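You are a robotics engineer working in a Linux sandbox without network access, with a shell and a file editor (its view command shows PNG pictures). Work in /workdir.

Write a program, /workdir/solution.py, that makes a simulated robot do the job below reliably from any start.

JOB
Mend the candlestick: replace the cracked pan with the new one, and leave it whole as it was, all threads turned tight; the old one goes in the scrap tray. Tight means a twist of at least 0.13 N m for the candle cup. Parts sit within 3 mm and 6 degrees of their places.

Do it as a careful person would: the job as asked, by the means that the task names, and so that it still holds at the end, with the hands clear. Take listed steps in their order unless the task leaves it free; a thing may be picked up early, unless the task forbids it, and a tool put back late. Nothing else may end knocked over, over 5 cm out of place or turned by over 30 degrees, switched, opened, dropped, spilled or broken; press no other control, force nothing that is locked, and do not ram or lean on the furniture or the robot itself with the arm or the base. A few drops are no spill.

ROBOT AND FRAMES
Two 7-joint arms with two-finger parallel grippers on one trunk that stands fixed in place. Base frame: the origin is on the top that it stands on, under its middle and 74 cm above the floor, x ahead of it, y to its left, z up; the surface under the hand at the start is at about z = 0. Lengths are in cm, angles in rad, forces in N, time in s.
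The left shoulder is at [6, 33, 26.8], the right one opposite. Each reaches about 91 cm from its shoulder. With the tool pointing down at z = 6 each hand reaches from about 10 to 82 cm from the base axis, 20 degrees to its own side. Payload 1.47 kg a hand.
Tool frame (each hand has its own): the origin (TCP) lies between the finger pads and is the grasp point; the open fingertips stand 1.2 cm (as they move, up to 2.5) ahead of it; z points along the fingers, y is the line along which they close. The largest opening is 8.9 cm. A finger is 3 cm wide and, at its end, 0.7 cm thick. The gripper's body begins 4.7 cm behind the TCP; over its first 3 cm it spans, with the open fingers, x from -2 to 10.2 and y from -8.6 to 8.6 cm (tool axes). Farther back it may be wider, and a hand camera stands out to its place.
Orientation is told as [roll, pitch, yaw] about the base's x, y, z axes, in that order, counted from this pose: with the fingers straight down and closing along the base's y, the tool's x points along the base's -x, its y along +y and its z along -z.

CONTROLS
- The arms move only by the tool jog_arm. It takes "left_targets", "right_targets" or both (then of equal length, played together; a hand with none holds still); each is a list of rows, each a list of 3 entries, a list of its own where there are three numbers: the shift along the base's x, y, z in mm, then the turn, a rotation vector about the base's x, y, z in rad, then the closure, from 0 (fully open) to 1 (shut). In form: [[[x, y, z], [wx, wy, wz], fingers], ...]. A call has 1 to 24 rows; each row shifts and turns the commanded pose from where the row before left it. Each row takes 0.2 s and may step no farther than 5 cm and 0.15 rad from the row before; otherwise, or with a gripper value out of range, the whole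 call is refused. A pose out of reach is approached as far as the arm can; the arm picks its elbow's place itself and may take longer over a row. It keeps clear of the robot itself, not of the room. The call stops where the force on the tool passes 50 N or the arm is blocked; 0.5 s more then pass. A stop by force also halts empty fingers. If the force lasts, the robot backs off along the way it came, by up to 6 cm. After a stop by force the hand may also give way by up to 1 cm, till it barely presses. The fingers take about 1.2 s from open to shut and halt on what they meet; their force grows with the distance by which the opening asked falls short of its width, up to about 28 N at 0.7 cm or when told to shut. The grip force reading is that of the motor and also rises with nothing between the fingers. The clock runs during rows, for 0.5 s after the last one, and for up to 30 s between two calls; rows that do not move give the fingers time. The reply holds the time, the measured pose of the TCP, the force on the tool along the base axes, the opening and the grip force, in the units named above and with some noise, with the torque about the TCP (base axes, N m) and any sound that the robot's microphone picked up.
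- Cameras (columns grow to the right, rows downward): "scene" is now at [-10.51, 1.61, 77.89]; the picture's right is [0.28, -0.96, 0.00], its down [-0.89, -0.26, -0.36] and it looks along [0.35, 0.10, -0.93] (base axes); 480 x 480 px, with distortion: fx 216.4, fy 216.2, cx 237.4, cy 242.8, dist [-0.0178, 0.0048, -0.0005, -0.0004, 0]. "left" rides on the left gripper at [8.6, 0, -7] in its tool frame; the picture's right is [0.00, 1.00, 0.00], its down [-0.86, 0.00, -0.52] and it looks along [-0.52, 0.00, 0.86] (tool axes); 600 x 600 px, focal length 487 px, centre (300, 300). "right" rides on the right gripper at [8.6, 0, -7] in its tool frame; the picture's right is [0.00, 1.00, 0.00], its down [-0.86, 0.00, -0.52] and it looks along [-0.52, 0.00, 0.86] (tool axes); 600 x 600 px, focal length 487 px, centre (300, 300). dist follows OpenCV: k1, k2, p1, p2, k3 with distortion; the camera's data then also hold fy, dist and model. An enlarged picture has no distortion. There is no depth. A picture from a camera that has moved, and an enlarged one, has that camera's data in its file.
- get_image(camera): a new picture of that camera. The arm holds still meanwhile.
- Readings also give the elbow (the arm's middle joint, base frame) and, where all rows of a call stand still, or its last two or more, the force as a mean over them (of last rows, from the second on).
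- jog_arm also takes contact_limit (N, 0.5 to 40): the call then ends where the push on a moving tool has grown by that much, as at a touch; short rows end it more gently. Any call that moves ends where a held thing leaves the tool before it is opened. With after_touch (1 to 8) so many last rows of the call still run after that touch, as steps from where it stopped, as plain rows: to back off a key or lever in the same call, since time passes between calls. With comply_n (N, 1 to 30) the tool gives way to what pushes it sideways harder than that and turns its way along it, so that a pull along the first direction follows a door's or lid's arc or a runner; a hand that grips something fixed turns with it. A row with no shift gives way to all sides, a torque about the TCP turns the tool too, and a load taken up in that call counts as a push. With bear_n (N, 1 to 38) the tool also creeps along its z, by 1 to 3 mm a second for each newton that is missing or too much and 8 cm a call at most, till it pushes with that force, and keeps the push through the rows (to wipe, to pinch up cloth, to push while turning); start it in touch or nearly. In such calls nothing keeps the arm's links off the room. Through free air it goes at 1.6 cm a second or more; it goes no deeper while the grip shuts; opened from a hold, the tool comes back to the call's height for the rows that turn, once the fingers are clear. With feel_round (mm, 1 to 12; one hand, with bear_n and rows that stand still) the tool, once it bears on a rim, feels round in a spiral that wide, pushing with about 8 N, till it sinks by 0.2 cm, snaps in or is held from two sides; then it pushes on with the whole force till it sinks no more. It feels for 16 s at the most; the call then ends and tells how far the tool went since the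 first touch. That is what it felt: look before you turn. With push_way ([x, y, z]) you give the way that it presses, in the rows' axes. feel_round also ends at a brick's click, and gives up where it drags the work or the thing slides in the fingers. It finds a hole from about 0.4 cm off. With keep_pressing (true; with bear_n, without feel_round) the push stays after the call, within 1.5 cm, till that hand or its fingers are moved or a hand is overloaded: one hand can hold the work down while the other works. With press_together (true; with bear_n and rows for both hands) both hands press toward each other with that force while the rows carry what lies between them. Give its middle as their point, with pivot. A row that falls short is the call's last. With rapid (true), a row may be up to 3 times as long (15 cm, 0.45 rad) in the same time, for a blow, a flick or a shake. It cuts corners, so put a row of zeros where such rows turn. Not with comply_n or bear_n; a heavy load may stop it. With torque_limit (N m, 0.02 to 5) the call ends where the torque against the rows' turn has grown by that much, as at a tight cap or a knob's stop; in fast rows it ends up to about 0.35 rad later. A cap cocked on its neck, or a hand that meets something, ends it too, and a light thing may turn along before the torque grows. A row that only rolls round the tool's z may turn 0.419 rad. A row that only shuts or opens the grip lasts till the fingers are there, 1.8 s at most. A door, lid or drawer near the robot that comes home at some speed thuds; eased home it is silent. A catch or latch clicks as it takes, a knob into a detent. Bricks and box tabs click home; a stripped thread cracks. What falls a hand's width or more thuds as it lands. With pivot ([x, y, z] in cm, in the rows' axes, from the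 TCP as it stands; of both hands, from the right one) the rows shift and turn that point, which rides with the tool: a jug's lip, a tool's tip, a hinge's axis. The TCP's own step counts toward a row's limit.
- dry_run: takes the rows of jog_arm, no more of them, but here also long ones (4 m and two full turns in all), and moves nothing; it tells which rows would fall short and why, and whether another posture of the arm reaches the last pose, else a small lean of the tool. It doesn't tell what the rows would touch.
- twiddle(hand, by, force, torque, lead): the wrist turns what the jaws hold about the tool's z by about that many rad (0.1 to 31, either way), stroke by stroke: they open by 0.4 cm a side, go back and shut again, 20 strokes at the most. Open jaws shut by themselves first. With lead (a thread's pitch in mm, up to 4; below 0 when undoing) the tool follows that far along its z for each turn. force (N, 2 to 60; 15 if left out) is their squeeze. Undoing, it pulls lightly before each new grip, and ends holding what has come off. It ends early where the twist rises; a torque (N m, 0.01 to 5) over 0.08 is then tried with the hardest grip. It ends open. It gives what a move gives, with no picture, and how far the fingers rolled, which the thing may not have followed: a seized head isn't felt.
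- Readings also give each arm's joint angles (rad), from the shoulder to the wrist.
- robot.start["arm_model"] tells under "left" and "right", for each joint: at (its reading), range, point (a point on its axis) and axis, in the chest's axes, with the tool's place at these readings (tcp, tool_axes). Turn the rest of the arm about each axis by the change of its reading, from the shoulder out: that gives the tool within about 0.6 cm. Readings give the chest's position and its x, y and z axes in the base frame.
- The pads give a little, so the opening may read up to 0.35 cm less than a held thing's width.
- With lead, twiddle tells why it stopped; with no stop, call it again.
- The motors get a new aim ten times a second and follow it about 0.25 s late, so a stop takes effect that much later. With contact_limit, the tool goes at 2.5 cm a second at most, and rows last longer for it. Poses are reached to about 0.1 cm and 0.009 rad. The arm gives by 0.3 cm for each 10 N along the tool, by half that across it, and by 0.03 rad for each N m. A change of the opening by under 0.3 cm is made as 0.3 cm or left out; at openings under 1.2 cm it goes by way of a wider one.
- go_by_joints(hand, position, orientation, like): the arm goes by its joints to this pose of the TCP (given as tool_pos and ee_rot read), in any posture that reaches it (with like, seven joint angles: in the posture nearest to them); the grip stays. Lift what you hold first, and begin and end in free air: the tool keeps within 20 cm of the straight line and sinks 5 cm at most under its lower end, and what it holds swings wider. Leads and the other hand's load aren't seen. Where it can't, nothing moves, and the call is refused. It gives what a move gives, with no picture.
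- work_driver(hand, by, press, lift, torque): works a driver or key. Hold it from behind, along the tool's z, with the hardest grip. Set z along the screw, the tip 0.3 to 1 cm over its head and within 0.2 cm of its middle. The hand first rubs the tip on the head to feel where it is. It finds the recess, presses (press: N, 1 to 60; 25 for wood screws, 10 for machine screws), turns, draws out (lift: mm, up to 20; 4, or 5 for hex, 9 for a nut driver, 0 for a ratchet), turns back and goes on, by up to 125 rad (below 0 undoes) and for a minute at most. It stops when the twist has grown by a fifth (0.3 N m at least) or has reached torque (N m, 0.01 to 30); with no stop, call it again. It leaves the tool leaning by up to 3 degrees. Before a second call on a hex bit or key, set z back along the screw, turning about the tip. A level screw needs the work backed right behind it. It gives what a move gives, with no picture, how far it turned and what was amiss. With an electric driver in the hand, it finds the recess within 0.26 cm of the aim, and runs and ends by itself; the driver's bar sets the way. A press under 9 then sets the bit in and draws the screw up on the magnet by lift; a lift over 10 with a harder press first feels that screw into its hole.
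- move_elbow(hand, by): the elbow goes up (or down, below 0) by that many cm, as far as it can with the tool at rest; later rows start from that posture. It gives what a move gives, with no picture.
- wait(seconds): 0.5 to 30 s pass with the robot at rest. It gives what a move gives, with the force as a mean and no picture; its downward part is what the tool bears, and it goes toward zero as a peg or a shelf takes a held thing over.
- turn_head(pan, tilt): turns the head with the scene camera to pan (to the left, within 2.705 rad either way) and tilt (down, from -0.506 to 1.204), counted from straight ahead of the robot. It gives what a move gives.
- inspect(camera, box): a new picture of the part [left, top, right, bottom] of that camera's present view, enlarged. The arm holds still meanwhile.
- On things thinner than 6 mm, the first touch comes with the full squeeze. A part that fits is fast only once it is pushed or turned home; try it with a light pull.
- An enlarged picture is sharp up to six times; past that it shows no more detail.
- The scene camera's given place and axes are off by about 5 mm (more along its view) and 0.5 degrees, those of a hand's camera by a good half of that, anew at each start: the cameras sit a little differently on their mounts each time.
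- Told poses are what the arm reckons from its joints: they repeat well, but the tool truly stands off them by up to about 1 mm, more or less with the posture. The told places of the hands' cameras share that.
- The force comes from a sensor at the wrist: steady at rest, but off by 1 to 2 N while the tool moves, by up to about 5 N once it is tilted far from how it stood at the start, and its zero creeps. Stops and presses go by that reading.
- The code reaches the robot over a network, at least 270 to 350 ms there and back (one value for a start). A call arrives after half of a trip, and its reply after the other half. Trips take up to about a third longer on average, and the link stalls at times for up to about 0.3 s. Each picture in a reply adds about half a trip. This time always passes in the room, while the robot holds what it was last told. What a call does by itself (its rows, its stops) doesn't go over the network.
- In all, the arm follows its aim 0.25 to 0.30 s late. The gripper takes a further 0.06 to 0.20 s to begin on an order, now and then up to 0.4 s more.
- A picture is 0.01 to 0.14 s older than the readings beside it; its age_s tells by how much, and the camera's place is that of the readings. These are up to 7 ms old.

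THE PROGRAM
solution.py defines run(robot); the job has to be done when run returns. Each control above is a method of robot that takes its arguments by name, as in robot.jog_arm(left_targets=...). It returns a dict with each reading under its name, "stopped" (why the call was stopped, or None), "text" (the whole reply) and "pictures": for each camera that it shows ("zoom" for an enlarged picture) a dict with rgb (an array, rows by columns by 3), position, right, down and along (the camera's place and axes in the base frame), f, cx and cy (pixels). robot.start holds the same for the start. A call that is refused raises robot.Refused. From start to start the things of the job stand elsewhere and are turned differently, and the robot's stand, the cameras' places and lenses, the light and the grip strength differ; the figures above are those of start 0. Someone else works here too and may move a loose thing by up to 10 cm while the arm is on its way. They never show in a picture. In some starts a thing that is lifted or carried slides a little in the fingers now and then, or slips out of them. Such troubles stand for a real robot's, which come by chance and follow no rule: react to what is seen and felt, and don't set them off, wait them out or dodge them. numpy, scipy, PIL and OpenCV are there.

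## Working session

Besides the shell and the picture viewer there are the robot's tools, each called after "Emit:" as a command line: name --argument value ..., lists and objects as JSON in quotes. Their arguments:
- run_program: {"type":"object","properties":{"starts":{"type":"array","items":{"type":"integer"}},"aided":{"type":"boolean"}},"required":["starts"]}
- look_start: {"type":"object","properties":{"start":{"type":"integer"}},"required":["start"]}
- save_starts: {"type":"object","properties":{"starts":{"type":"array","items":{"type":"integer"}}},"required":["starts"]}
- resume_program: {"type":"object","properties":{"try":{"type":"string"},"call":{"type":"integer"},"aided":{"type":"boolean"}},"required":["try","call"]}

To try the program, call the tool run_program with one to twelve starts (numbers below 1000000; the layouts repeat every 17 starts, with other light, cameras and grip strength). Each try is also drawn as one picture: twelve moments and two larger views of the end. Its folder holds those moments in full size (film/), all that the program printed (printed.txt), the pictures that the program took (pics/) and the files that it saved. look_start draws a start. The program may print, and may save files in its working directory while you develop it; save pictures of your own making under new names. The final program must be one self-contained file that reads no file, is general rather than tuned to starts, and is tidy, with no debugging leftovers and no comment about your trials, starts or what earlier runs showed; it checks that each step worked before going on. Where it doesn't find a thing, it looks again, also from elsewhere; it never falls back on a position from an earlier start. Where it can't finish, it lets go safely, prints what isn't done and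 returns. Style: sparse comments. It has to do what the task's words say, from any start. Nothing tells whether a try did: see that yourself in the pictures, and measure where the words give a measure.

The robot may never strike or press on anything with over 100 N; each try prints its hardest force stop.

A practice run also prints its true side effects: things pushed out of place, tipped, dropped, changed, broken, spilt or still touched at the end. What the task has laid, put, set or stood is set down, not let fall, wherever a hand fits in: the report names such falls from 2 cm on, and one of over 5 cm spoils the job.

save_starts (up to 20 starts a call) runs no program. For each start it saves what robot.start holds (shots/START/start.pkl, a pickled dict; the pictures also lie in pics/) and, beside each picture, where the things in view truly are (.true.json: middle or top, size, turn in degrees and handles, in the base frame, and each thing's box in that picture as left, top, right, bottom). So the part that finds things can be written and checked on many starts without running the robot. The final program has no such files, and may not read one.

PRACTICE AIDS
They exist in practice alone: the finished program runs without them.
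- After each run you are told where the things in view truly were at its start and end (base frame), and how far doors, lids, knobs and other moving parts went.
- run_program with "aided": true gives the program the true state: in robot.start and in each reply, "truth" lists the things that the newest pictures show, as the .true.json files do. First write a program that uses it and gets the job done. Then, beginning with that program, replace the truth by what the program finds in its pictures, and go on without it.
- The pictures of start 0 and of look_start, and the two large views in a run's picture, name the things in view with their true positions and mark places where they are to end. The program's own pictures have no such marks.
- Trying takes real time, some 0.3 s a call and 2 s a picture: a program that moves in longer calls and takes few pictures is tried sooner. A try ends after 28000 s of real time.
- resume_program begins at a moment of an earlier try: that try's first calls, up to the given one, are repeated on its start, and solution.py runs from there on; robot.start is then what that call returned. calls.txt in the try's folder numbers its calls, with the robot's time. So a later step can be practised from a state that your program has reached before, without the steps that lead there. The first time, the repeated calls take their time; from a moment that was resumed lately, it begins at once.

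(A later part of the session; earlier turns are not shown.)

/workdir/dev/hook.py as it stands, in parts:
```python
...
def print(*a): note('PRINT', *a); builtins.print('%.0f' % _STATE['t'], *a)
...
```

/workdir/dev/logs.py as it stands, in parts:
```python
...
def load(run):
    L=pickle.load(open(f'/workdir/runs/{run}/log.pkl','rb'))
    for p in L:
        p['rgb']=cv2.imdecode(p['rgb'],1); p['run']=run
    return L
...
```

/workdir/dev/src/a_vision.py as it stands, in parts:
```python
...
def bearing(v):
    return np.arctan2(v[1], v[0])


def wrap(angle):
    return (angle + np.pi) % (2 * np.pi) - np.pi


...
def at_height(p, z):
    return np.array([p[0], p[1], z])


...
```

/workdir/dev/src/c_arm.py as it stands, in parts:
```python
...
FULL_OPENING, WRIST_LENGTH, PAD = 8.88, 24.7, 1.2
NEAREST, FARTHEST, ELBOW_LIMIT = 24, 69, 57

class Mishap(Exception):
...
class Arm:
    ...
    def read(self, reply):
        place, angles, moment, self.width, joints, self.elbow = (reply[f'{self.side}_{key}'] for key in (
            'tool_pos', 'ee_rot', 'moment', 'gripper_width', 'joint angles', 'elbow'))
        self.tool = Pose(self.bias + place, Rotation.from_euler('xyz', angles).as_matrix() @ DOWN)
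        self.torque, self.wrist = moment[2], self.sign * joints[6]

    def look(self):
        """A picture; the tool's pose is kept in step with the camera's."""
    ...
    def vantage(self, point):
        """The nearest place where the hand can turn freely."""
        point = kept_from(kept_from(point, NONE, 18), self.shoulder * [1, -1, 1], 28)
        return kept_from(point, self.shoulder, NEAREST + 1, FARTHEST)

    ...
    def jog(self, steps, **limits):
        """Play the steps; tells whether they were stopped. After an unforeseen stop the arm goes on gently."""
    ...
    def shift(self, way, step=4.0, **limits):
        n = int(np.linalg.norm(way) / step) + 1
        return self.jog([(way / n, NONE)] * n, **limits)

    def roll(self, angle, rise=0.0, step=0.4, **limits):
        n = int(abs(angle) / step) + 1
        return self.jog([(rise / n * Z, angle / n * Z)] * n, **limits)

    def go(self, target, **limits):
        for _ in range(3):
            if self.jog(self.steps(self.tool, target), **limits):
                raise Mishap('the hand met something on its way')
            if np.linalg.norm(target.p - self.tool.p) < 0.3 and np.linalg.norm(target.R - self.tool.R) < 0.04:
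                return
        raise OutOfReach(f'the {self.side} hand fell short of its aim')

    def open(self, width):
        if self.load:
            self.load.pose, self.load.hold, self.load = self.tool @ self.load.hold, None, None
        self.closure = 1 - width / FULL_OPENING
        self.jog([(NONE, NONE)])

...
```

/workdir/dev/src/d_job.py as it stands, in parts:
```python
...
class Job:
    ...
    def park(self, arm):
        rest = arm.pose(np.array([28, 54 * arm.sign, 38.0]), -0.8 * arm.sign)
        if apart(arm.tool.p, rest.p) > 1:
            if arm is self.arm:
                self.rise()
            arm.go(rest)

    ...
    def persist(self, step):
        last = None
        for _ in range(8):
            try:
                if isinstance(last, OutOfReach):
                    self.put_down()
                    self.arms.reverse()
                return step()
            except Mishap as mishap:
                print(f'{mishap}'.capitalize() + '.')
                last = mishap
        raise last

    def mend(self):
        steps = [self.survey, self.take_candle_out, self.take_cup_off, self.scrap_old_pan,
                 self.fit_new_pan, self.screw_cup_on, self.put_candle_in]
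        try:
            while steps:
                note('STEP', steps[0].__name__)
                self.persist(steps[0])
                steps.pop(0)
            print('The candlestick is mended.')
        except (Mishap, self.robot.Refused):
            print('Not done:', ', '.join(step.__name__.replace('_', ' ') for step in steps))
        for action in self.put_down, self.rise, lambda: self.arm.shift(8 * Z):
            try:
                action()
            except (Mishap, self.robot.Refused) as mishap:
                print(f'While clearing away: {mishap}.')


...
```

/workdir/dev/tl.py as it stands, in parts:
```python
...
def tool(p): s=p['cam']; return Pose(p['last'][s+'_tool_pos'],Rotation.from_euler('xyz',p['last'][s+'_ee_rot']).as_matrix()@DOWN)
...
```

```bash
cd /workdir && cat dev/src/b_things.py; cat dev/x_drop.py dev/hook.py dev/build.py dev/show.sh
```

```text
UPRIGHT = [1, 1, 0, 0, 0, 0]
SLANTED, LYING = 0.25, 0.7


def pitch_of(hold):
    """How far the top of a held part is turned from the wrist toward the camera."""
    return np.arctan2(hold.axis[0], -hold.axis[2])


class Thing:
    """guesses() searches a patch of a view, measure() finds the pose near a guess, refine() checks a known one."""

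    pose, height, enough, lost = None, 0, 0.3, False

    def refine(self, views, pose):
        return pose, 1

    def middle(self, pose):
        return pose((0, 0, self.height / 2))

    def obstacles(self):
        """Upright cylinders round the thing: rows of (x, y, top, radius)."""
        return []


class Spot(Thing):
    name = 'board'

    def __init__(self, place):
        self.pose = Pose(at_height(place, BOARD_TOP))


class Stem(Thing):
    name = 'candlestick'

    def __init__(self, parts):
        self.parts = parts

    def guesses(self, view, *patch):
        pose, score = find_foot(view, *patch)
        return [pose] if score > 0.4 else []

    def measure(self, views, guess):
        return self.refine(views, Pose(np.median([find_foot(view, guess.p, 3, 3)[0].p for view in views], 0)))

    def calibrate(self, views, guess):
        """Measure the whole candlestick together with how the camera sits on its hand."""
        views[0].mount[:] = 0
        pose = Pose(np.median([find_foot(view, guess.p, 3, 3)[0].p for view in views], 0))
        for shape in foot_shape, candlestick_shape:
            pose, quality = fit(views, shape, pose, UPRIGHT, calibrate=True, reaches=(12, 8, 4, 3, 2))
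        return pose, quality

    def refine(self, views, pose):
        pose, quality = fit(views, foot_shape, pose, UPRIGHT)
        if sum(part.mounted for part in self.parts) == 1:
            by_stud, seen = fit(views, stud_shape, pose, np.multiply(UPRIGHT, 0.1), reaches=(5, 3, 2))
            note('stud', by_stud.p - pose.p, seen)
            pose = by_stud if seen > 0.3 else pose
        return pose, quality

    def covers(self, places, eye):
        """Which places are seen on the stem or behind it."""
        ray = (eye - places) / (eye - places)[..., 2:]
        return np.any([apart(places + (z - places[..., 2:]) * ray, self.pose.p) < radius
                       for z, radius in ((1.5, 4.8), (4, 2.6), (7, 2.2), (10, 2.2), (13.5, 1.5))], 0)

    def obstacles(self):
        return [[*self.pose((0, 0, top)), radius] for top, radius in ((PAN_SEAT, 1.7), (STUD_TOP, 0.5))]


class Block(Thing):
    name, lost = 'wooden block', True

    def guesses(self, view, centre, *_):
        return [Pose(find_block(view, self.pose.p, 8)[0], self.pose.R)]

    def measure(self, views, guess):
        place = np.median([find_block(view, guess.p, 3)[0] for view in views], 0)
        return fit(views, block_shape, Pose(place, guess.R), [1, 1, 0, 0, 0, 0.1], reaches=(10, 6, 3, 2))

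    def obstacles(self):
        return [[*self.pose(BLOCK_TOP * Z), 3.1]]


class Tray(Thing):
    name, enough, lost = 'scrap tray', 0.32, True

    def guesses(self, view, *patch):
        pose, score = find_tray([view], *patch)
        return [pose] if score > 0.4 else []

    def measure(self, views, guess):
        return find_tray(views, guess.p, 4, 4)

    def obstacles(self):
        return [[*self.pose(a + TRAY_RIM * Z), 0.3] for a, _, _ in box_pattern(6.35, 5.35, 0, 0, None, 8)]


class Part(Thing):
    """A loose round part. While it is carried, hold is its pose in the tool's frame."""

    hold, tip_over = None, np.pi / 2

    def __init__(self, name):
        self.name = name
        self.radius, self.height = np.max(self.profile, 0)

    @property
    def mounted(self):
        return bool(self.pose and not self.hold and not self.lost and self.pose.p[2] > PAN_SEAT)

    @property
    def pitch(self):
        return pitch_of(self.hold)

    def next_tilt(self, pitch):
        """The least tilt at which a hand can put it down, held at this pitch: upright, tipped over or as it is."""
        for tilt in 0, np.copysign(self.tip_over, pitch):
            if -0.85 < pitch - tilt < (1.3 if tilt else 1.15):
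                return tilt
        return pitch

    def half_height(self, tilt):
        return abs(np.cos(tilt)) * self.height / 2 + abs(np.sin(tilt)) * self.radius

    def resting(self, middle, tilt=0.0, toward=X):
        """Its pose on the board, with its top tilted that way."""
        R = turn(tilt * np.cross(Z, toward))
        return Pose(at_height(middle, BOARD_TOP + self.half_height(tilt)), R).raised(-self.height / 2)

    def measure(self, views, guess):
        """Where it is not plainly upright, try how else it may rest, on the board or on the table."""
        best = self.refine(views, scan(views, self.shape_at(guess), guess, 2, 2)[0])
        if best[1] < 0.55 or best[0].lean > LYING:
            starts = [pose + drop * Z for pose in self.alternatives(views, guess) for drop in (0, -BOARD_TOP)]
            scans = sorted((scan(views, self.shape_at(pose), pose, 2.5, 2.5) for pose in starts), key=lambda s: -s[1])
            best = best_of([best] + [self.refine(views, pose) for pose, _ in scans[:5]])
            if best[0].lean > LYING:
                pose = best[0].turned(np.pi * unit(np.cross(Z, best[0].axis)), self.middle(best[0]))
                best = best_of([best, self.refine(views, pose)])
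        return best

    def shape_at(self, pose):
        return self.shape

    def refine(self, views, pose):
        spread = [1, 1, 0.5, 0.2, 0.2, 0.2] if pose.lean > 0.1 else [1, 1, 0.5, self.wobble, self.wobble, 0]
        return fit(views, self.shape_at(pose), pose, spread, Pose(self.middle(pose)), reaches=(12, 8, 4, 2.5, 2))

    def measure_held(self, view, pose):
        """It may have slid between the pads, and turned there."""
        tool, results = view.tool, []
        for angle in 0, 0.12, -0.12, 0.25, -0.25:
            turned = pose.turned(angle * tool.R[:, 1], self.middle(pose))
            start, _ = scan([view], self.shape, turned, 0.6, 1.8, tool.R[:, 0], tool.axis)
            results.append(fit([view], self.shape, start, self.held_spread, Pose(self.middle(start), tool.R)))
            if results[0][1] > 0.6:
                break
        return best_of(results)

    def obstacles(self):
        return [[*self.pose((0, 0, h)) + self.radius * np.sin(self.pose.lean) * Z, self.radius]
                for h in np.linspace(0, self.height, int(self.height) + 1)]


class Pan(Part):
    profile, shape, seat = PAN, staticmethod(pan_shape), PAN_SEAT
    grip_height, width, opening, release, tips = 1.15, 5.7, 7.8, 7.0, 2.15
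    wobble, held_spread, tip_over = 0.3, [0.3, 0.05, 1, 0.1, 0.2, 0], 1.3

    def guesses(self, view, *patch):
        ring, ring_score = find_pan(view, *patch)
        dome, dome_score = find_dome(view, *patch)
        note('blob', ring.p, ring_score, dome, dome_score)
        return [ring] * int(ring_score > 0.35) + [self.resting(dome, np.pi)] * int(dome_score > 0.5)

    def alternatives(self, views, guess):
        ways = [(0, X), (np.pi, X), *product((0.35, 0.8, np.pi - 0.35), circle(8))]
        return [self.resting(self.middle(guess), *way) for way in ways]


class Cup(Part):
    profile, shape, seat = CUP, staticmethod(cup_shape), CUP_SEAT
    grip_height, width, opening, release, tips = 2.9, 2.9, 5.0, 4.5, 2.5
    wobble, held_spread = 0.03, [0.2, 0.04, 1, 0.01, 0.05, 0]

    def guesses(self, view, *patch):
        place, score = find_cup(view, *patch)
        note('blob', place, score)
        return [Pose(at_height(place, BOARD_TOP))] if score > 0.5 else []

    def alternatives(self, views, guess):
        ways = [(0, X), (np.pi, X), *product([np.pi / 2], circle(16))]
        return [self.resting(self.middle(guess), *way) for way in ways]


class Candle(Part):
    profile, shape, seat = CANDLE, staticmethod(candle_shape), CANDLE_SEAT
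    grip_height, width, opening, release, tips = 7.2, 1.9, 5.0, 4.5, 2.5
    wobble, held_spread = 0.05, [0.03, 0.03, 0.3, 0.005, 0.004, 0]

    def guesses(self, view, *patch):
        """A red streak is the candle lying along it, or standing at its near end."""
        points = find_red(view, *patch)
        if len(points) < 50:
            return []
        middle = points.mean(0)
        along = np.linalg.svd(points - middle, full_matrices=False)[2][0]
        near = points[np.argmin(apart(points, view.camera.p))]
        return [self.resting(middle, np.pi / 2, along), self.resting(near)]

    def alternatives(self, views, guess):
        return [pose for view in views for pose in self.guesses(view, self.middle(guess), 9, 9)]

    def shape_at(self, pose):
        return candle_shape if pose.lean > LYING else candle_top_shape

    def measure_held(self, view, pose):
        """Its lower end is the first break in the colour of its face."""
        heights = np.arange(3, -4.5, -0.05)
        face = 0.92 * heading(bearing(pose.inverse()(view.camera.p)) + np.linspace(-0.4, 0.4, 9))
        colours = np.nan_to_num(view.colours(pose(face + heights[:, None, None] * Z)).mean(1))
        change = np.linalg.norm(colours[6:] - colours[:-6], axis=1)
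        if change.max() > 0.28:
            first = np.argmax(change > 0.28)
            pose = pose.raised(heights[3 + first + np.argmax(change[first:first + 8])])
        return fit([view], candle_end_shape, pose, self.held_spread, view.tool, reaches=(4, 2.5, 2))


class Seat:
    """Where a part is to rest: so high on a thing, below a rim or tip that it passes on the way."""

    def __init__(self, thing, height, rim=0.0):
        self.thing, self.height, self.rim = thing, height, rim

    @property
    def place(self):
        return self.thing.pose(self.height * Z)

    def fits(self, short):
        """Whether a part that touches so much short of the place has gone home."""
        return short < max(0.3, 0.35 * self.rim)

    def holds(self, part):
        return apart(part.pose.p, self.place) < 0.3 and part.pose.lean < 0.08 and part.pose.p[2] - self.place[2] < 0.25


class InTray(Seat):
    def fits(self, short):
        return abs(short) < 0.3

    def holds(self, part):
        x, y, z = self.thing.pose.inverse()(part.middle(part.pose))
        return abs(x) < 3.8 and abs(y) < 2.8 and z < TRAY_RIM - 0.8


class Aside(Seat):
    """A place to keep a part meanwhile; anywhere off the stem will do."""

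    def fits(self, short):
        return short < (0.7 if self.rim else 1.5)

    def holds(self, part):
        return not part.mounted
# Development only: lets the load go at a random moment of a carry, to practise the recovery.
_jog, _persist = Arm.jog, Job.persist
_DROP = {'left': None, 'rng': None}
DROP_P = dict(take_candle_out=0.5, take_cup_off=0.5, scrap_old_pan=0.5, fit_new_pan=0.6, screw_cup_on=0.6, put_candle_in=0.5)
def persist(self, step):
    if _DROP['rng'] is None:
        _DROP['rng'] = np.random.default_rng(int(abs(sum(self.robot.start['pictures']['scene']['position'])) * 1e4) + SEED)
    rng = _DROP['rng']
    _DROP['left'] = rng.uniform(0.0, 1.0) if rng.random() < DROP_P.get(step.__name__, 0) else None
    return _persist(self, step)
def jog(self, steps, **limits):
    way = sum(s[0] for s in steps)
    if self.load and _DROP['left'] is not None and not limits and np.hypot(*way[:2]) > 5:
        i = int(_DROP['left'] * (len(steps) + 1)); _DROP['left'] = None
        if TUMBLE and _DROP['rng'].random() < TUMBLE and isinstance(self.load, Pan):
            _jog(self, steps[:i])
            if apart(self.tool.p, self.shoulder) > 38:
                self.go(self.pose(self.tool.p + 3 * Z, 0, 1.3)); steps, i = [], 0
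            else: steps, i = steps[i:], 0
        rows = self.rows(steps[:i] + steps[i:i + 3] + [(NONE, NONE)] * max(0, i + 3 - len(steps)))
        key, = rows
        for r in rows[key][i:]: r[2] = 1 - (self.load.width + 1.2) / FULL_OPENING
        for k in range(0, len(rows[key]), 24): self.read(self.robot.jog_arm(**{key: rows[key][k:k + 24]}))
        note('DROP', self.load.name, self.tool.p)
        return _jog(self, [(NONE, NONE)])
    return _jog(self, steps, **limits)
Arm.jog, Job.persist = jog, persist
SEED, TUMBLE = 0, 0.6


import pickle, builtins, time, traceback
np.set_printoptions(suppress=True, precision=2, linewidth=220)
_LOG = open('log.txt', 'w'); _PICS = []; _STATE = {'t': 0, 'n': 0, 'T': {}, 'last': {}}
def _f(a):
    if isinstance(a, (float, np.floating)): return '%.3f' % a
    if isinstance(a, (list, tuple)): return '(' + ' '.join(_f(b) for b in a) + ')'
    return str(a)
def note(*a): builtins.print('%6.1f c%d p%d' % (_STATE['t'], _STATE['n'], len(_PICS)), *map(_f, a), file=_LOG, flush=True)
def print(*a): note('PRINT', *a); builtins.print('%.0f' % _STATE['t'], *a)
class _Robot:
    def __init__(s, r): s.r, s.start, s.Refused = r, r.start, r.Refused
    def __getattr__(s, k):
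        def call(**a):
            o = getattr(s.r, k)(**a); _STATE['n'] += 1
            if 'time_s' in o: _STATE['t'] = o['time_s']
            if 'left_tool_pos' in o: _STATE['last'] = {k: v for k, v in o.items() if k not in ('pictures', 'truth', 'arm_model')}
            for t in o.get('truth', []):
                if 'centre' in t: _STATE['T'][t['name']] = t
            for sd in 'left', 'right':
                e = o.get(sd + '_elbow')
                if e is not None and abs(e[1]) > 60 and k != 'get_image': note('  ! elbow far', sd, e)
            if k == 'jog_arm':
                ex = [l[:150] for l in o['text'].split('\n') if not any(l.startswith(k) for k in ('left_', 'right_', 'chest', 'head', 'time_s', 'left joints', 'right joints', 'stopped in'))]
                if ex: note('  !', ex)
                if o['stopped'] and 'as much as was asked' not in o['stopped'] and 'torque' not in o['stopped']: note('  ! stop', o['stopped'][:150])
            for cam, p in (o.get('pictures') or {}).items():
                p = dict(p); p['rgb'] = None; p.update(cam=cam, tag=str(_STATE['n']), T=dict(_STATE['T']), last=_STATE['last']); _PICS.append(p)
            return o
        return call
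_run = run
def run(robot):
    try: _run(_Robot(robot))
    except Exception:
        note(traceback.format_exc()); builtins.print(traceback.format_exc()[-900:])
    finally:
        note('END cpu', time.process_time()); pickle.dump(_PICS, open('pics.pkl', 'wb'))
import sys,glob,re
s=''.join(open(f).read() for f in sorted(glob.glob('/workdir/dev/src/*.py')))
if 'final' in sys.argv: s=''.join(l for l in s.splitlines(True) if not l.strip().startswith('note('))
else:
    for extra in sys.argv[1:]: s+='\n\n'+open(f'/workdir/dev/{extra}.py').read()
    s+=open('/workdir/dev/hook.py').read()
open('/workdir/solution.py','w').write(s); compile(s,'solution.py','exec'); print(len(s.splitlines()),'lines')
#!/bin/bash
# show.sh run from count
grep -v -E "p[0-9]+ +(cup \[|tighten|elbow|stud|blob|aim board|! elbow)" runs/$1/log.txt | awk -v t=$2 '$1+0>=t' | cut -c1-${4:-150} | head -$3
```

```bash
cd /workdir && dev/show.sh 025_start105 0 400 170 | tail -45; tail -8 runs/025_start105/calls.txt | cut -c1-300
```

```text
   0.0 c0 p0 STEP survey
  33.7 c20 p4 examine candlestick [26.21  0.6   0.9 ] 0.000 0.640 [ 0.21 -0.15  0.  ]
  54.4 c33 p7 examine candlestick [26.19  0.62  0.9 ] 0.000 0.689 [-0.02  0.02 -0.  ]
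  54.4 c33 p7 STEP take_candle_out
  63.5 c40 p10 examine wooden block [40.21 14.11  0.9 ] 0.000 0.778 [-1.18 -0.55  0.  ]
  70.8 c46 p13 examine candle [26.21  0.59 15.08] 0.151 0.684 [ 0.02 -0.03 -0.02]
  70.8 c46 p13 holds candle [-14.   -13.52  14.18] 0.151
  70.8 c46 p13 room 7.330 0.000 [ 0. -0.  0.] 0.139
  78.5 c51 p14 reach candle [ 0.04 -0.03  0.05] 0.785 [-0.07  0.09 -0.07]
  82.7 c53 p15 reach candle [ 0.03 -0.02  0.02] 0.696 [ 0.05  0.01 -0.01]
  92.1 c59 p16 held candle [ 0.01 -0.07  8.28] -0.143 0.801 1.910
  92.1 c59 p16 room 2.460 0.002 [ 0.  0. -0.] -0.000
  95.0 c61 p16   ! (heard: thud)
  95.0 c61 p16 DROP candle [40.18 14.05 29.26]
  96.7 c62 p16 PRINT The candle slipped out of the fingers.
 105.7 c69 p19 examine candle [43.39 10.05  1.97] 91.240 0.780 [ 3.23 -3.97  1.07]
 113.1 c75 p22 examine candle [43.39 10.03  1.81] 90.799 0.855 [-0.   -0.02 -0.15]
 113.1 c75 p22 holds candle [ 3.18 -4.08  0.91] 90.799
 113.1 c75 p22 STEP take_cup_off
 120.8 c81 p25 examine candle cup [26.18  0.61 13.06] 0.079 0.730 [-0.01 -0.01 -0.04]
 130.6 c85 p26 reach candle cup [ 0.01 -0.01 -0.01] 0.791 [ 0.02  0.03 -0.03]
 133.6 c87 p27 reach candle cup [0.03 0.04 0.03] 0.824 [0.03 0.02 0.03]
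 245.8 c161 p48 held candle cup [-0.06 -0.    4.2 ] -0.051 0.642 2.990
 245.8 c161 p48 room 2.094 0.200 [ 0.  0. -0.] -0.000
 256.5 c165 p49 held candle cup [-0.04 -0.    4.18] -0.143 0.648 2.990
 260.8 c166 p49 lowered candle cup True -0.016 [-0.08 -0.08 -0.02] 0.000
 273.5 c175 p52 examine candle cup [ 38.6  -12.39   0.87] 0.259 0.698 [ 0.01 -0.03 -0.01]
 273.5 c175 p52 holds candle cup [-0.07 -0.11 -0.03] 0.259
 273.5 c175 p52 STEP scrap_old_pan
 280.4 c181 p55 examine scrap tray [ 23.8 -21.6   0.9] 0.000 0.600 [-0.4  0.6  0. ]
 287.8 c187 p58 examine cracked pan [26.18  0.66 12.67] 0.118 0.801 [-0.01  0.04 -0.03]
 287.8 c187 p58 holds cracked pan [ 2.38 22.26 11.37] 0.118
 287.8 c187 p58 room 6.489 0.000 [ 0. -0.  0.] 0.100
 296.4 c192 p59 reach cracked pan [-0.09  0.11 -0.11] 0.734 [ 0.02  0.01 -0.  ]
 306.3 c198 p60 held cracked pan [ 0.01 -0.01  2.36] -0.253 0.695 5.800
 306.3 c198 p60 room 1.023 1.000 [ 0.  0. -0.] -0.000
 315.2 c202 p60   ! (heard: thud)
 315.2 c202 p60 DROP cracked pan [26.17  0.63 22.78]
 317.2 c203 p60 PRINT The cracked pan slipped out of the fingers.
 326.3 c208 p60   ! (left hand out of reach, approached as far as the arm can: row 6 (row 6: the arm would meet the robot's body; short by 0.1 cm and 0.087 rad))
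 328.6 c210 p60   ! (left hand out of reach, approached as far as the arm can: row 1 (row 1: the arm would meet the robot's body; short by 0.1 cm and 0.087 rad))
 330.8 c212 p60   ! (left hand out of reach, approached as far as the arm can: row 1 (row 1: the arm would meet the robot's body; short by 0.1 cm and 0.087 rad))
 332.4 c214 p61 PRINT Not done: scrap old pan, fit new pan, screw cup on, put candle in
 335.0 c216 p61   ! (left hand out of reach, approached as far as the arm can: row 1 (row 1: the arm would meet the robot's body; short by 2.7 cm and 0.0 rad))
 335.0 c216 p61 END cpu 6.557
209 327.5 s move_elbow
210 328.6 s jog_arm
211 329.7 s move_elbow
212 330.8 s jog_arm
213 331.1 s get_image
214 332.4 s move_elbow
215 333.9 s move_elbow
216 335.0 s jog_arm
```

```bash
cd /workdir && for s in 102 104; do echo == $s; grep -n -B7 -A3 -E "PRINT The (fingers missed|cracked pan has moved)" runs/025_start$s/log.txt | cut -c1-150; done; grep -h lowered runs/02[45]*/log.txt | awk '$NF+0!=0' | cut -c1-140
```

```text
== 102
83- 382.8 c247 p76 blob [ 21.77 -16.62   0.9 ] 0.429 [ 20.12 -14.57   1.9 ] 0.451
84- 391.3 c253 p79 examine cracked pan [ 22.01 -17.     2.46] 31.743 0.805 [ 0.24 -0.38  1.56]
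85- 391.3 c253 p79 holds cracked pan [-0.19 -4.6   1.16] 31.743
86- 391.3 c253 p79 room 1.742 1.177 [-0.55  0.04  0.  ] 2.905
87- 407.3 c258 p80 reach cracked pan [-0.13 -0.09 -0.07] 0.799 [-0.   -0.01  0.04]
88- 410.1 c260 p81 reach cracked pan [-0.07 -0.06 -0.03] 0.871 [-0.02 -0.02 -0.01]
89- 413.8 c262 p81   ! stop stopped in row 1 (left hand): the held thing left the tool; the commanded pose is now the measured one
90: 416.1 c263 p81 PRINT The fingers missed the cracked pan.
91- 430.0 c270 p84 examine cracked pan [ 22.31 -13.8    1.3 ] 0.559 0.561 [ 0.29  3.2  -1.16]
92- 436.9 c276 p87 examine cracked pan [ 22.29 -13.73   1.29] 0.395 0.799 [-0.01  0.07 -0.02]
93- 436.9 c276 p87 holds cracked pan [ 0.09 -1.33 -0.01] 0.395
== 104
71- 329.1 c207 p65 examine cracked pan [22.29 -0.8   2.53] 49.311 0.176 [ -1.5    1.85 -10.17]
72- 338.1 c213 p68 blob [ 26.39 -14.55   0.9 ] 0.884 [ 25.79 -14.95   1.9 ] 0.700
73- 344.8 c219 p71 examine cracked pan [ 25.78 -14.98   1.99] 27.920 0.584 [-0.61 -0.43  1.09]
74- 344.8 c219 p71 holds cracked pan [0.58 8.62 0.69] 27.920
75- 344.8 c219 p71 room 1.472 0.458 [ 0.3   0.07 -0.  ] 2.731
76- 356.6 c224 p72 reach cracked pan [-0.03 -0.02  0.07] 0.563 [-0.06 -0.02  0.07]
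77- 359.7 c226 p73 reach cracked pan [ 0.16 -0.11 -0.04] 0.143 [ 0.02 -0.01 -0.04]
78: 359.7 c226 p73 PRINT The cracked pan has moved.
79- 370.0 c233 p76 examine cracked pan [ 25.74 -14.93   2.02] 28.600 0.767 [-0.03  0.05  0.03]
80- 370.0 c233 p76 holds cracked pan [0.54 8.67 0.72] 28.600
81- 370.0 c233 p76 room 1.041 0.445 [ 0.    0.08 -0.  ] 2.184
  97.7 c54 p19 lowered candle True 0.112 [ 0.08 -0.05  0.11]
 247.9 c151 p49 lowered candle cup True -0.029 [-0.03 -0.02 -0.03]
 369.2 c230 p75 lowered new pan True 0.036 [ 0.08 -0.11  0.04]
 506.6 c315 p105 lowered candle cup True -0.315 [-0.01 -0.   -0.31]
 558.8 c346 p114 lowered candle cup True -0.089 [ 0.03 -0.02 -0.09]
 610.8 c377 p123 lowered candle cup True -0.085 [-0.03  0.01 -0.09]
 663.0 c408 p132 lowered candle cup True -0.210 [-0.05 -0.   -0.21]
 714.9 c439 p141 lowered candle cup True -0.124 [ 0.04  0.03 -0.12]
 766.6 c470 p150 lowered candle cup True -0.217 [ 0.01 -0.01 -0.22]
 818.3 c501 p159 lowered candle cup True -0.219 [-0.01 -0.04 -0.22]
 921.7 c563 p177 lowered candle cup True -0.138 [-0.01 -0.01 -0.14]
 973.3 c594 p186 lowered candle cup True -0.245 [-0.06  0.01 -0.25]
1025.1 c625 p195 lowered candle cup True -0.146 [ 0.04 -0.02 -0.15]
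1076.9 c656 p204 lowered candle cup True -0.119 [ 0.03  0.02 -0.12]
1129.0 c687 p213 lowered candle cup True -0.190 [ 0.01 -0.05 -0.19]
1181.0 c718 p222 lowered candle cup True -0.188 [-0.01  0.06 -0.19]
1233.5 c749 p231 lowered candle cup True -0.140 [-0.06 -0.03 -0.14]
1285.3 c780 p240 lowered candle cup True -0.238 [ 0.11  0.05 -0.24]
1337.4 c811 p249 lowered candle cup True -0.120 [ 0.02  0.02 -0.12]
1389.0 c842 p258 lowered candle cup True -0.139 [ 0.01 -0.03 -0.14]
1440.9 c873 p267 lowered candle cup True -0.173 [ 0.05 -0.04 -0.17]
1544.2 c935 p285 lowered candle cup True -0.117 [-0.   -0.07 -0.12]
1596.1 c966 p294 lowered candle cup True -0.158 [-0.05  0.01 -0.16]
1648.3 c997 p303 lowered candle cup True -0.195 [ 0.02  0.   -0.19]
1752.0 c1059 p321 lowered candle cup True -0.122 [ 0.01 -0.02 -0.12]
1855.8 c1121 p339 lowered candle cup True -0.212 [ 0.01 -0.02 -0.21]
1907.6 c1152 p348 lowered candle cup True -0.192 [ 0.06 -0.03 -0.19]
1959.6 c1183 p357 lowered candle cup True -0.230 [ 0.08  0.05 -0.23]
2011.3 c1214 p366 lowered candle cup True -0.215 [-0.03  0.04 -0.22]
2063.4 c1245 p375 lowered candle cup True -0.252 [ 0.09 -0.01 -0.25]
2114.9 c1276 p384 lowered candle cup True -0.189 [ 0.06 -0.01 -0.19]
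2166.6 c1307 p393 lowered candle cup True -0.126 [ 0.01 -0.01 -0.13]
2218.4 c1338 p402 lowered candle cup True -0.112 [ 0.08 -0.05 -0.11]
2322.2 c1400 p420 lowered candle cup True -0.192 [ 0.01 -0.04 -0.19]
2374.1 c1431 p429 lowered candle cup True -0.166 [ 0.01 -0.01 -0.17]
2425.8 c1462 p438 lowered candle cup True -0.173 [ 0.05 -0.04 -0.17]
2477.6 c1493 p447 lowered candle cup True -0.220 [ 0.03 -0.06 -0.22]
2529.9 c1524 p456 lowered candle cup True -0.182 [ 0.12  0.05 -0.18]
2581.8 c1555 p465 lowered candle cup True -0.146 [ 0.04 -0.01 -0.15]
2633.7 c1586 p474 lowered candle cup True -0.138 [ 0.05 -0.03 -0.14]
 253.8 c156 p49 lowered candle cup True 0.021 [-0.03  0.01  0.02]
 454.5 c284 p93 lowered new pan True 0.022 [0.04 0.02 0.02]
 587.9 c371 p123 lowered candle cup True -0.179 [ 0.04 -0.07 -0.18]
 639.6 c402 p132 lowered candle cup True -0.170 [-0.02 -0.04 -0.17]
 690.9 c433 p141 lowered candle cup True -0.208 [ 0.03 -0.04 -0.21]
 742.9 c464 p150 lowered candle cup True -0.235 [ 0.05 -0.03 -0.24]
 794.5 c495 p159 lowered candle cup True -0.154 [ 0.02 -0.06 -0.15]
 846.5 c526 p168 lowered candle cup True -0.237 [ 0.06  0.04 -0.24]
 898.5 c557 p177 lowered candle cup True -0.159 [-0.01 -0.   -0.16]
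 950.3 c588 p186 lowered candle cup True -0.248 [-0.02 -0.01 -0.25]
1002.3 c619 p195 lowered candle cup True -0.221 [ 0.01 -0.   -0.22]
1054.8 c650 p204 lowered candle cup True -0.265 [-0.02 -0.01 -0.27]
1107.3 c681 p213 lowered candle cup True -0.255 [ 0.07 -0.1  -0.26]
1159.0 c712 p222 lowered candle cup True -0.209 [ 0.02 -0.03 -0.21]
1210.5 c743 p231 lowered candle cup True -0.191 [ 0.04  0.   -0.19]
1262.2 c774 p240 lowered candle cup True -0.223 [-0.02 -0.04 -0.22]
1314.0 c805 p249 lowered candle cup True -0.173 [-0.02 -0.02 -0.17]
1365.5 c836 p258 lowered candle cup True -0.292 [ 0.01 -0.05 -0.29]
1417.8 c867 p267 lowered candle cup True -0.159 [ 0.02  0.01 -0.16]
1469.7 c898 p276 lowered candle cup True -0.114 [ 0.03 -0.02 -0.11]
1521.6 c929 p285 lowered candle cup True -0.207 [-0.01  0.07 -0.21]
1573.2 c960 p294 lowered candle cup True -0.171 [-0.03 -0.05 -0.17]
1624.9 c991 p303 lowered candle cup True -0.224 [ 0.03  0.03 -0.22]
1676.7 c1022 p312 lowered candle cup True -0.221 [ 0.   -0.06 -0.22]
1780.6 c1084 p330 lowered candle cup True -0.105 [ 0.02 -0.05 -0.11]
1832.5 c1115 p339 lowered candle cup True -0.253 [ 0.03 -0.02 -0.25]
1884.3 c1146 p348 lowered candle cup True -0.165 [ 0.04  0.06 -0.17]
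1936.5 c1177 p357 lowered candle cup True -0.219 [ 0.07  0.03 -0.22]
2092.0 c1270 p384 lowered candle cup True -0.188 [-0.03  0.   -0.19]
2143.3 c1301 p393 lowered candle cup True -0.142 [ 0.01 -0.01 -0.14]
2195.7 c1332 p402 lowered candle cup True -0.262 [ 0.01 -0.05 -0.26]
2247.6 c1363 p411 lowered candle cup True -0.229 [ 0.07 -0.02 -0.23]
2299.6 c1394 p420 lowered candle cup True -0.171 [ 0.04 -0.03 -0.17]
2402.7 c1456 p438 lowered candle cup True -0.177 [-0.03 -0.02 -0.18]
2454.5 c1487 p447 lowered candle cup True -0.234 [ 0.11 -0.03 -0.23]
2506.9 c1518 p456 lowered candle cup True -0.168 [ 0.05 -0.01 -0.17]
2559.4 c1549 p465 lowered candle cup True -0.232 [ 0.02 -0.05 -0.23]
2611.1 c1580 p474 lowered candle cup True -0.150 [ 0.07 -0.03 -0.15]
2662.9 c1611 p483 lowered candle cup True -0.283 [-0.03 -0.06 -0.28]
  95.7 c54 p19 lowered candle True 0.092 [-0.07  0.05  0.09]
 309.4 c192 p62 lowered cracked pan True -0.016 [-0.04 -0.04 -0.02]
 620.0 c392 p131 lowered candle cup True -0.046 [ 0.    0.02 -0.05]
 886.0 c542 p169 lowered candle True 0.071 [-0.02 -0.08  0.07]
 953.5 c574 p178 lowered candle True 0.073 [ 0.09 -0.02  0.07]
 238.2 c153 p49 lowered candle cup True -0.086 [ 0.09 -0.03 -0.09]
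 302.8 c196 p63 lowered cracked pan True 0.038 [-0.01 -0.04  0.04]
 450.6 c287 p93 lowered new pan True 0.023 [ 0.05 -0.01  0.02]
 574.2 c373 p123 lowered candle cup True 0.658 [0.08 0.02 0.66]
 583.6 c381 p126 lowered candle cup True 0.583 [-0.01 -0.03  0.58]
 592.0 c389 p129 lowered candle cup True 0.658 [ 0.03 -0.02  0.66]
 600.5 c397 p132 lowered candle cup True 0.674 [ 0.13 -0.02  0.67]
 609.6 c405 p135 lowered candle cup True -0.046 [-0.07  0.   -0.05]
 143.0 c90 p31 lowered candle True 0.066 [ 0.01 -0.    0.07]
 293.1 c187 p61 lowered candle cup True -0.008 [ 0.06 -0.06 -0.01]
 354.9 c229 p75 lowered cracked pan True 0.072 [-0.09  0.01  0.07]
 414.8 c268 p87 lowered new pan True 0.029 [ 0.05 -0.04  0.03]
 550.2 c354 p117 lowered candle cup True 0.036 [ 0.05 -0.03  0.04]
 599.5 c386 p126 lowered candle cup True -0.031 [-0.01  0.06 -0.03]
 804.4 c501 p155 lowered candle True -0.163 [-0.02 -0.01 -0.16]
 320.0 c200 p70 lowered cracked pan True 0.173 [ 0.03 -0.05  0.17]
 379.4 c238 p82 lowered new pan True 0.116 [ 0.08 -0.06  0.12]
 280.2 c176 p58 lowered cracked pan True 0.156 [0.01 0.01 0.16]
 416.1 c264 p88 lowered new pan True 0.146 [ 0.11 -0.01  0.15]
 479.8 c301 p100 lowered candle cup True -0.072 [-0.01 -0.03 -0.07]
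 641.1 c400 p132 lowered candle cup True 0.057 [0.01 0.04 0.06]
 688.6 c432 p141 lowered candle cup True -0.017 [-0.04  0.   -0.02]
 987.9 c597 p185 lowered candle True -0.260 [-0.01 -0.03 -0.26]
 503.2 c312 p98 lowered candle cup True 0.742 [ 0.09 -0.06  0.74] -1.571
1107.5 c588 p169 lowered candle True 0.073 [-0.05  0.01  0.07] 1.571
 613.4 c369 p115 lowered candle cup True -0.096 [ 0.02  0.07 -0.1 ] -1.571
 867.0 c495 p143 lowered candle True 0.219 [-0.04  0.04  0.22] -1.571
 870.2 c524 p155 lowered candle True 0.080 [ 0.02 -0.01  0.08] -1.571
 928.8 c552 p162 lowered candle True 0.019 [-0.05 -0.02  0.02] -1.571
 988.4 c580 p169 lowered candle True 0.072 [-0.12  0.19  0.07] -1.571
1047.9 c608 p176 lowered candle True 0.056 [-0.03  0.02  0.06] -1.571
1107.1 c636 p183 lowered candle True -0.091 [-0.05  0.   -0.09] -1.571
1166.4 c664 p190 lowered candle True -0.033 [-0.02  0.09 -0.03] -1.571
1224.6 c692 p197 lowered candle True 0.797 [ 0.01 -0.03  0.8 ] -1.571
1283.9 c720 p204 lowered candle True -0.021 [ 0.02  0.02 -0.02] -1.571
1341.9 c748 p211 lowered candle True 1.460 [-0.08 -0.01  1.46] -1.571
1401.3 c776 p218 lowered candle True -0.115 [ 0.05  0.   -0.12] -1.571
1461.1 c804 p225 lowered candle True -0.093 [-0.14  0.06 -0.09] -1.571
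1520.1 c832 p232 lowered candle True 0.419 [0.02 0.1  0.42] -1.571
1579.3 c860 p239 lowered candle True -0.110 [-0.01 -0.01 -0.11] -1.571
1638.4 c888 p246 lowered candle True -0.045 [-0.13  0.01 -0.04] -1.571
1698.5 c916 p253 lowered candle True -0.172 [-0.02 -0.04 -0.17] -1.571
1758.0 c944 p260 lowered candle True -0.025 [-0.02  0.02 -0.03] -1.571
1817.0 c972 p267 lowered candle True 0.130 [-0.02  0.03  0.13] -1.571
1876.6 c1000 p274 lowered candle True 0.005 [-0.03  0.01  0.  ] -1.571
1936.6 c1028 p281 lowered candle True 0.021 [-0.05  0.04  0.02] -1.571
1996.3 c1056 p288 lowered candle True 0.202 [-0.07 -0.03  0.2 ] -1.571
2055.8 c1084 p295 lowered candle True 0.038 [-0.13 -0.09  0.04] -1.571
2115.4 c1112 p302 lowered candle True 0.027 [ 0.03 -0.01  0.03] -1.571
2173.9 c1140 p309 lowered candle True 0.138 [-0.07  0.07  0.14] -1.571
2233.4 c1168 p316 lowered candle True -0.085 [ 0.06  0.02 -0.08] -1.571
2293.2 c1196 p323 lowered candle True 0.026 [0.01 0.08 0.03] -1.571
2352.6 c1224 p330 lowered candle True 0.145 [0.02 0.01 0.15] -1.571
2412.4 c1252 p337 lowered candle True -0.139 [-0.01  0.1  -0.14] -1.571
2471.0 c1280 p344 lowered candle True 1.109 [-0.01  0.13  1.11] -1.571
2530.1 c1308 p351 lowered candle True 0.028 [-0.07 -0.    0.03] -1.571
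2590.3 c1336 p358 lowered candle True -0.067 [-0.09 -0.04 -0.07] -1.571
2650.2 c1364 p365 lowered candle True -0.133 [-0.03 -0.01 -0.13] -1.571
2710.1 c1392 p372 lowered candle True -0.035 [-0.   -0.02 -0.04] -1.571
2770.3 c1420 p379 lowered candle True -0.096 [-0.05 -0.04 -0.1 ] -1.571
2829.9 c1448 p386 lowered candle True -0.072 [ 0.05 -0.01 -0.07] -1.571
2889.3 c1476 p393 lowered candle True -0.020 [-0.01  0.04 -0.02] -1.571
2948.9 c1504 p400 lowered candle True -0.157 [-0.05 -0.   -0.16] -1.571
3007.9 c1532 p407 lowered candle True 0.789 [-0.07 -0.02  0.79] -1.571
3067.2 c1560 p414 lowered candle True 0.233 [0.03 0.09 0.23] -1.571
3126.5 c1588 p421 lowered candle True -0.089 [ 0.17  0.03 -0.09] -1.571
3186.1 c1616 p428 lowered candle True -0.196 [-0.04  0.13 -0.2 ] -1.571
3245.9 c1644 p435 lowered candle True 0.181 [0.04 0.01 0.18] -1.571
3305.7 c1672 p442 lowered candle True -0.014 [ 0.    0.07 -0.01] -1.571
```

```bash
cd /workdir && cat > /tmp/jr.py <<'E'
import pickle,glob,numpy as np
np.set_printoptions(suppress=True,precision=2,linewidth=200)
for side in 'left','right':
    Q=[];odd=[]
    for f in sorted(glob.glob('runs/02[1-5]*/pics.pkl')):
        for i,p in enumerate(pickle.load(open(f,'rb'))):
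            l=p.get('last') or {}
            if p['cam']!=side or not l: continue
            r=l[side+'_ee_rot']
            if np.hypot(r[0],r[1])<0.12:
                q=l[side+'_joint angles']; Q.append(q)
                if q[5]<0.2 or abs(q[4])>1: odd.append((f[5:17],i,np.array(q),np.array(l[side+'_tool_pos'])))
    Q=np.array(Q); print(side,len(Q)); print(np.percentile(Q,[0,1,50,99,100],axis=0)); print(len(odd)); [print(*o) for o in odd[::max(1,len(odd)//8)]]
E
python /tmp/jr.py
cat > solution.py <<'E'
import numpy as np
def show(r):
    print(r['time_s'], r.get('stopped'), r['left_tool_pos'], r['left_ee_rot'], r['left_joint angles'], r['left_elbow'])
def run(robot):
    r=robot.start; show(r)
    p=np.array(r['left_tool_pos'])+[0,0,10]
    b=np.arctan2(p[1]-33,p[0]-6)
    try:
        r=robot.go_by_joints(hand='left',position=p.tolist(),orientation=[0,0,float((b+2*np.pi)%(2*np.pi)-np.pi)],like=[-b,0,0,1.8,0,1.3,0]); show(r); print(r['text'][:300])
    except robot.Refused as e: print('refused',e)
E
```

```text
left 4556
[[-1.89 -1.3  -0.92  0.81 -0.81  0.38 -2.72]
 [-0.34 -0.92 -0.52  1.46 -0.51  0.41 -2.58]
 [ 0.57 -0.21  0.31  2.37  0.03  1.02 -0.11]
 [ 1.37  0.64  1.15  2.88  0.6   1.47  1.7 ]
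 [ 1.92  1.06  2.74  3.03  0.94  1.69  2.6 ]]
0
right 118
[[-0.52 -1.12 -0.07  0.74 -0.64  0.72 -1.88]
 [-0.5  -0.98 -0.01  0.75 -0.51  0.76 -1.82]
 [ 0.51 -0.06  0.45  2.    0.04  1.38  0.  ]
 [ 1.23  0.96  1.02  2.38  0.66  1.72  2.15]
 [ 1.23  0.97  1.09  2.4   0.72  1.81  2.19]]
0
```

Emit:
resume_program --try "025_start105" --call 208

```text
start 105: the program ran to its end; ended at 331 s after 1 calls; force stops 0; side effects: cs cracked was dropped, not set down; picture: runs/026_start105/film.png
truly, at the start (base frame, cm): candlestick stem middle [26.1, 0.7, 7.6], turned -90.0 degrees; new pan middle [24.9, 20.3, 1.6], turned -100.0 degrees; red candle middle [26.1, 0.7, 21.0], turned -90.0 degrees; candle cup middle [26.1, 0.7, 15.3], turned -90.0 degrees; cracked pan middle [26.1, 0.7, 13.4], turned -90.0 degrees; scrap tray top [23.7, -21.5, 1.3], turned -100.0 degrees; scrap tray middle [23.7, -21.5, 2.2], turned -100.0 degrees; candlestick project board middle [30.8, -4.5, 1.5], turned -100.0 degrees
truly, at the end (base frame, cm): candlestick stem middle [26.1, 0.7, 7.6], turned -89.0 degrees; new pan middle [24.9, 20.3, 1.6], turned -100.0 degrees; red candle middle [42.6, 4.3, 1.8], turned -7.0 degrees; candle cup middle [38.6, -12.3, 3.1], turned -157.0 degrees; cracked pan middle [38.7, -7.6, 1.6], turned -144.0 degrees; scrap tray top [23.7, -21.5, 1.3], turned -100.0 degrees; candlestick project board middle [30.8, -4.5, 1.5], turned -100.0 degrees; scrap tray middle [23.7, -21.5, 2.2], turned -100.0 degrees; candlestick leaflet middle [61.5, -3.0, 13.3], turned -91.0 degrees
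326.3 None [26.14, 0.73, 20.58] [0.328, 0.138, -2.972] [-0.925, -1.166, 1.148, 2.332, -1.812, -1.452, 3.065] [-5.9, 9.31, 40.3]
330.8 None [26.14, 0.73, 30.56] [0.0, 0.0, 2.129] [0.976, -0.335, 0.031, 2.155, 0.01, 1.321, -0.009] [3.23, 36.81, 56.22]
time_s: 330.8
left_tool_pos: [26.14, 0.73, 30.56]
left_ee_rot: [0.0, 0.0, 2.129]
left_force: [0.1, 0.0, 0.2]
left_moment: [-0.01, 0.0, -0.01]
left_gripper_width: 0.0
left_grip_force: 16.4
left_joint angles: [0.976, -0.335, 0.031, 2.155, 0.01, 1.321, -0.009]
left_elbow: [3.23, 36.81, 56.22]
right_too
```

```bash
cd /workdir && python - <<'E'
import re
p='dev/src/c_arm.py'; s=open(p).read()
s=s.replace("""        self.torque, self.wrist = moment[2], self.sign * joints[6]
""","""        self.torque, self.wrist = moment[2], self.sign * joints[6]
        self.flipped = abs(joints[4]) > np.pi / 2 and joints[5] < 0
""")
s=s.replace("""        n = int(abs(angle) / step) + 1
        return self.jog([(rise""","""        n = int(abs(angle) / (step if self.tool.lean > 3.1 else 0.14)) + 1
        return self.jog([(rise""")
s=s.replace("""                raise Mishap('the hand met something on its way')
""","""                raise Mishap('the hand met something on its way')
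            if self.flipped:
                self.unwind()
                raise Mishap(f'the {self.side} wrist had turned over')
""")
s=s.replace("""    def open(self, width):
""","""    def unwind(self):
        \"\"\"High over the table, go back to the usual posture with the elbow up.\"\"\"
        self.shift(max(HIGH - self.tool.p[2], 0) * Z)
        place = at_height(self.vantage(self.tool.p), HIGH)
        angle = bearing(place - self.shoulder)
        self.read(self.robot.go_by_joints(hand=self.side, position=place.tolist(), orientation=[0, 0, wrap(angle + np.pi)],
                                          like=[-self.sign * angle, 0, 0, 2, 0, 1.3, 0]))

    def open(self, width):
""")
s=s.replace("NEAREST, FARTHEST, ELBOW_LIMIT = 24, 69, 57","NEAREST, FARTHEST, HIGH, ELBOW_LIMIT = 24, 69, 38, 57")
open(p,'w').write(s)
p='dev/src/d_job.py'; s=open(p).read()
s=s.replace("np.array([28, 54 * arm.sign, 38.0])","np.array([28, 54 * arm.sign, HIGH])")
s=s.replace("""        for _ in range(8):
            try:""","""        for _ in range(12):
            try:""")
s=s.replace("""            except Mishap as mishap:
                print(f'{mishap}'.capitalize() + '.')""","""            except (Mishap, self.robot.Refused) as mishap:
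                print(f'{mishap}'.capitalize() + '.')""")
open(p,'w').write(s)
E
ls shots | head -30 | tr '\n' ' '; ls shots/0 shots/0/pics; python -c "
import json;t=json.load(open('shots/0/pics/000_scene.true.json'));print(json.dumps(t)[:1500])"; cat dev/tl.py | head -30
```

```text
0 1 10 11 12 13 14 15 16 2 3 4 5 6 7 8 9 shots/0:
pics
start.pkl

shots/0/pics:
000_left.json
000_left.png
000_left.true.json
000_right.json
000_right.png
000_right.true.json
000_scene.json
000_scene.png
000_scene.true.json
{"time_s": 0.0, "things": [{"name": "candlestick stem", "centre": [20.4, 3.6, 7.6], "size": [10.4, 10.4, 13.4], "yaw": -83.0, "tilt": 0, "foot_top_z": [0.9, 14.3], "box": [240, 232, 268, 257]}, {"name": "new pan", "centre": [24.7, 31.3, 1.6], "size": [5.8, 5.8, 1.4], "yaw": -53.0, "tilt": 0, "foot_top_z": [0.9, 2.3], "box": [182, 208, 197, 222]}, {"name": "red candle", "centre": [20.4, 3.6, 21.0], "size": [2.0, 2.0, 11.8], "yaw": -83.0, "tilt": 0, "foot_top_z": [15.1, 26.9], "box": [255, 207, 264, 228]}, {"name": "candle cup", "centre": [20.4, 3.6, 15.3], "size": [3.0, 2.9, 4.4], "yaw": -83.0, "tilt": 0, "foot_top_z": [13.1, 17.5], "box": [252, 221, 263, 233]}, {"name": "cracked pan", "centre": [20.4, 3.6, 13.4], "size": [5.8, 5.8, 1.4], "yaw": -83.0, "tilt": 0, "foot_top_z": [12.7, 14.0], "box": [248, 221, 265, 239]}, {"name": "scrap tray", "top": [22.4, -12.4, 1.3], "size": [12.4, 10.4], "yaw": -91.0}, {"name": "candlestick leaflet", "centre": [52.5, 0.5, 13.3], "size": [42.0, 19.3, 26.5], "yaw": -88.0, "tilt": 0, "foot_top_z": [0.0, 26.5], "box": [227, 107, 358, 210]}, {"name": "scrap tray", "centre": [22.4, -12.4, 2.2], "size": [13.0, 11.0, 2.6], "yaw": -91.0, "tilt": 0, "foot_top_z": [0.9, 3.5], "box": [277, 231, 318, 269]}, {"name": "candlestick project board", "centre":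 [26.6, 5.5, 1.5], "size": [54.0, 26.0, 2.9], "yaw": -91.0, "tilt": 0, "foot_top_z": [0.0, 2.9], "box": [176, 185, 326, 281]}]}
import sys,time; sys.path[:0]=['dev','dev/src']
from logs import *
from a_vision import *
DOWN=np.diag([-1.,1,-1])
def tool(p): s=p['cam']; return Pose(p['last'][s+'_tool_pos'],Rotation.from_euler('xyz',p['last'][s+'_ee_rot']).as_matrix()@DOWN)
def calib(L,tag='calib'):
    m=np.zeros(6); ps=[p for p in L if p['tag'] in('calib','ringA') and p['cam']=='left'][:4]; vs=[View(p,m) for p in ps]
    c=np.array(ps[0]['T']['candlestick stem']['centre'])
    f=Pose(np.mean([find_foot(v,c,3,3)[0].p for v in vs],0))
    f,q=fit(vs,stem_shape(),f,[1,1,0,0,0,0],calibrate=True,reaches=(12,8,4))
    f,q=fit(vs,stem_shape(True,False,True),f,[1,1,0,0,0,0],calibrate=True,reaches=(12,8,4,3,2))
    return m,f,q,vs
def draw(p,v,items,box=(0,0,600),size=600):
    x,y,s=box; K=size/s; im=(255*(p['rgb'][y:y+s,x:x+s]/255.)**0.6).astype(np.uint8); im=cv2.resize(im,(size,size),interpolation=cv2.INTER_CUBIC)
    for sh,po in items:
        for q in v.project(edge_samples(v,sh,po)[0]): cv2.circle(im,tuple(np.round(((q+.5-[x,y])*K-0.5)*16).astype(int)),16,(0,255,0),-1,cv2.LINE_AA,4)
    return im
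import types
def module():
    m=types.ModuleType('sol'); m.note=lambda *a:None
    exec(compile(''.join(open(f).read() for f in sorted(glob.glob('/workdir/dev/src/*.py'))),'sol','exec'),m.__dict__); return m
S=module()
def mounts(L):
    out={}
    for side in('right','left'):
        ps=[p for p in L if p['cam']==side][:3]; m=np.zeros(6); vs=[S.View(rgb(p),m) for p in ps]
        S.Stem([]).calibrate(vs,S.Pose(at_height(vs[1].tool.p,.9))); out[side]=m
    return out
```

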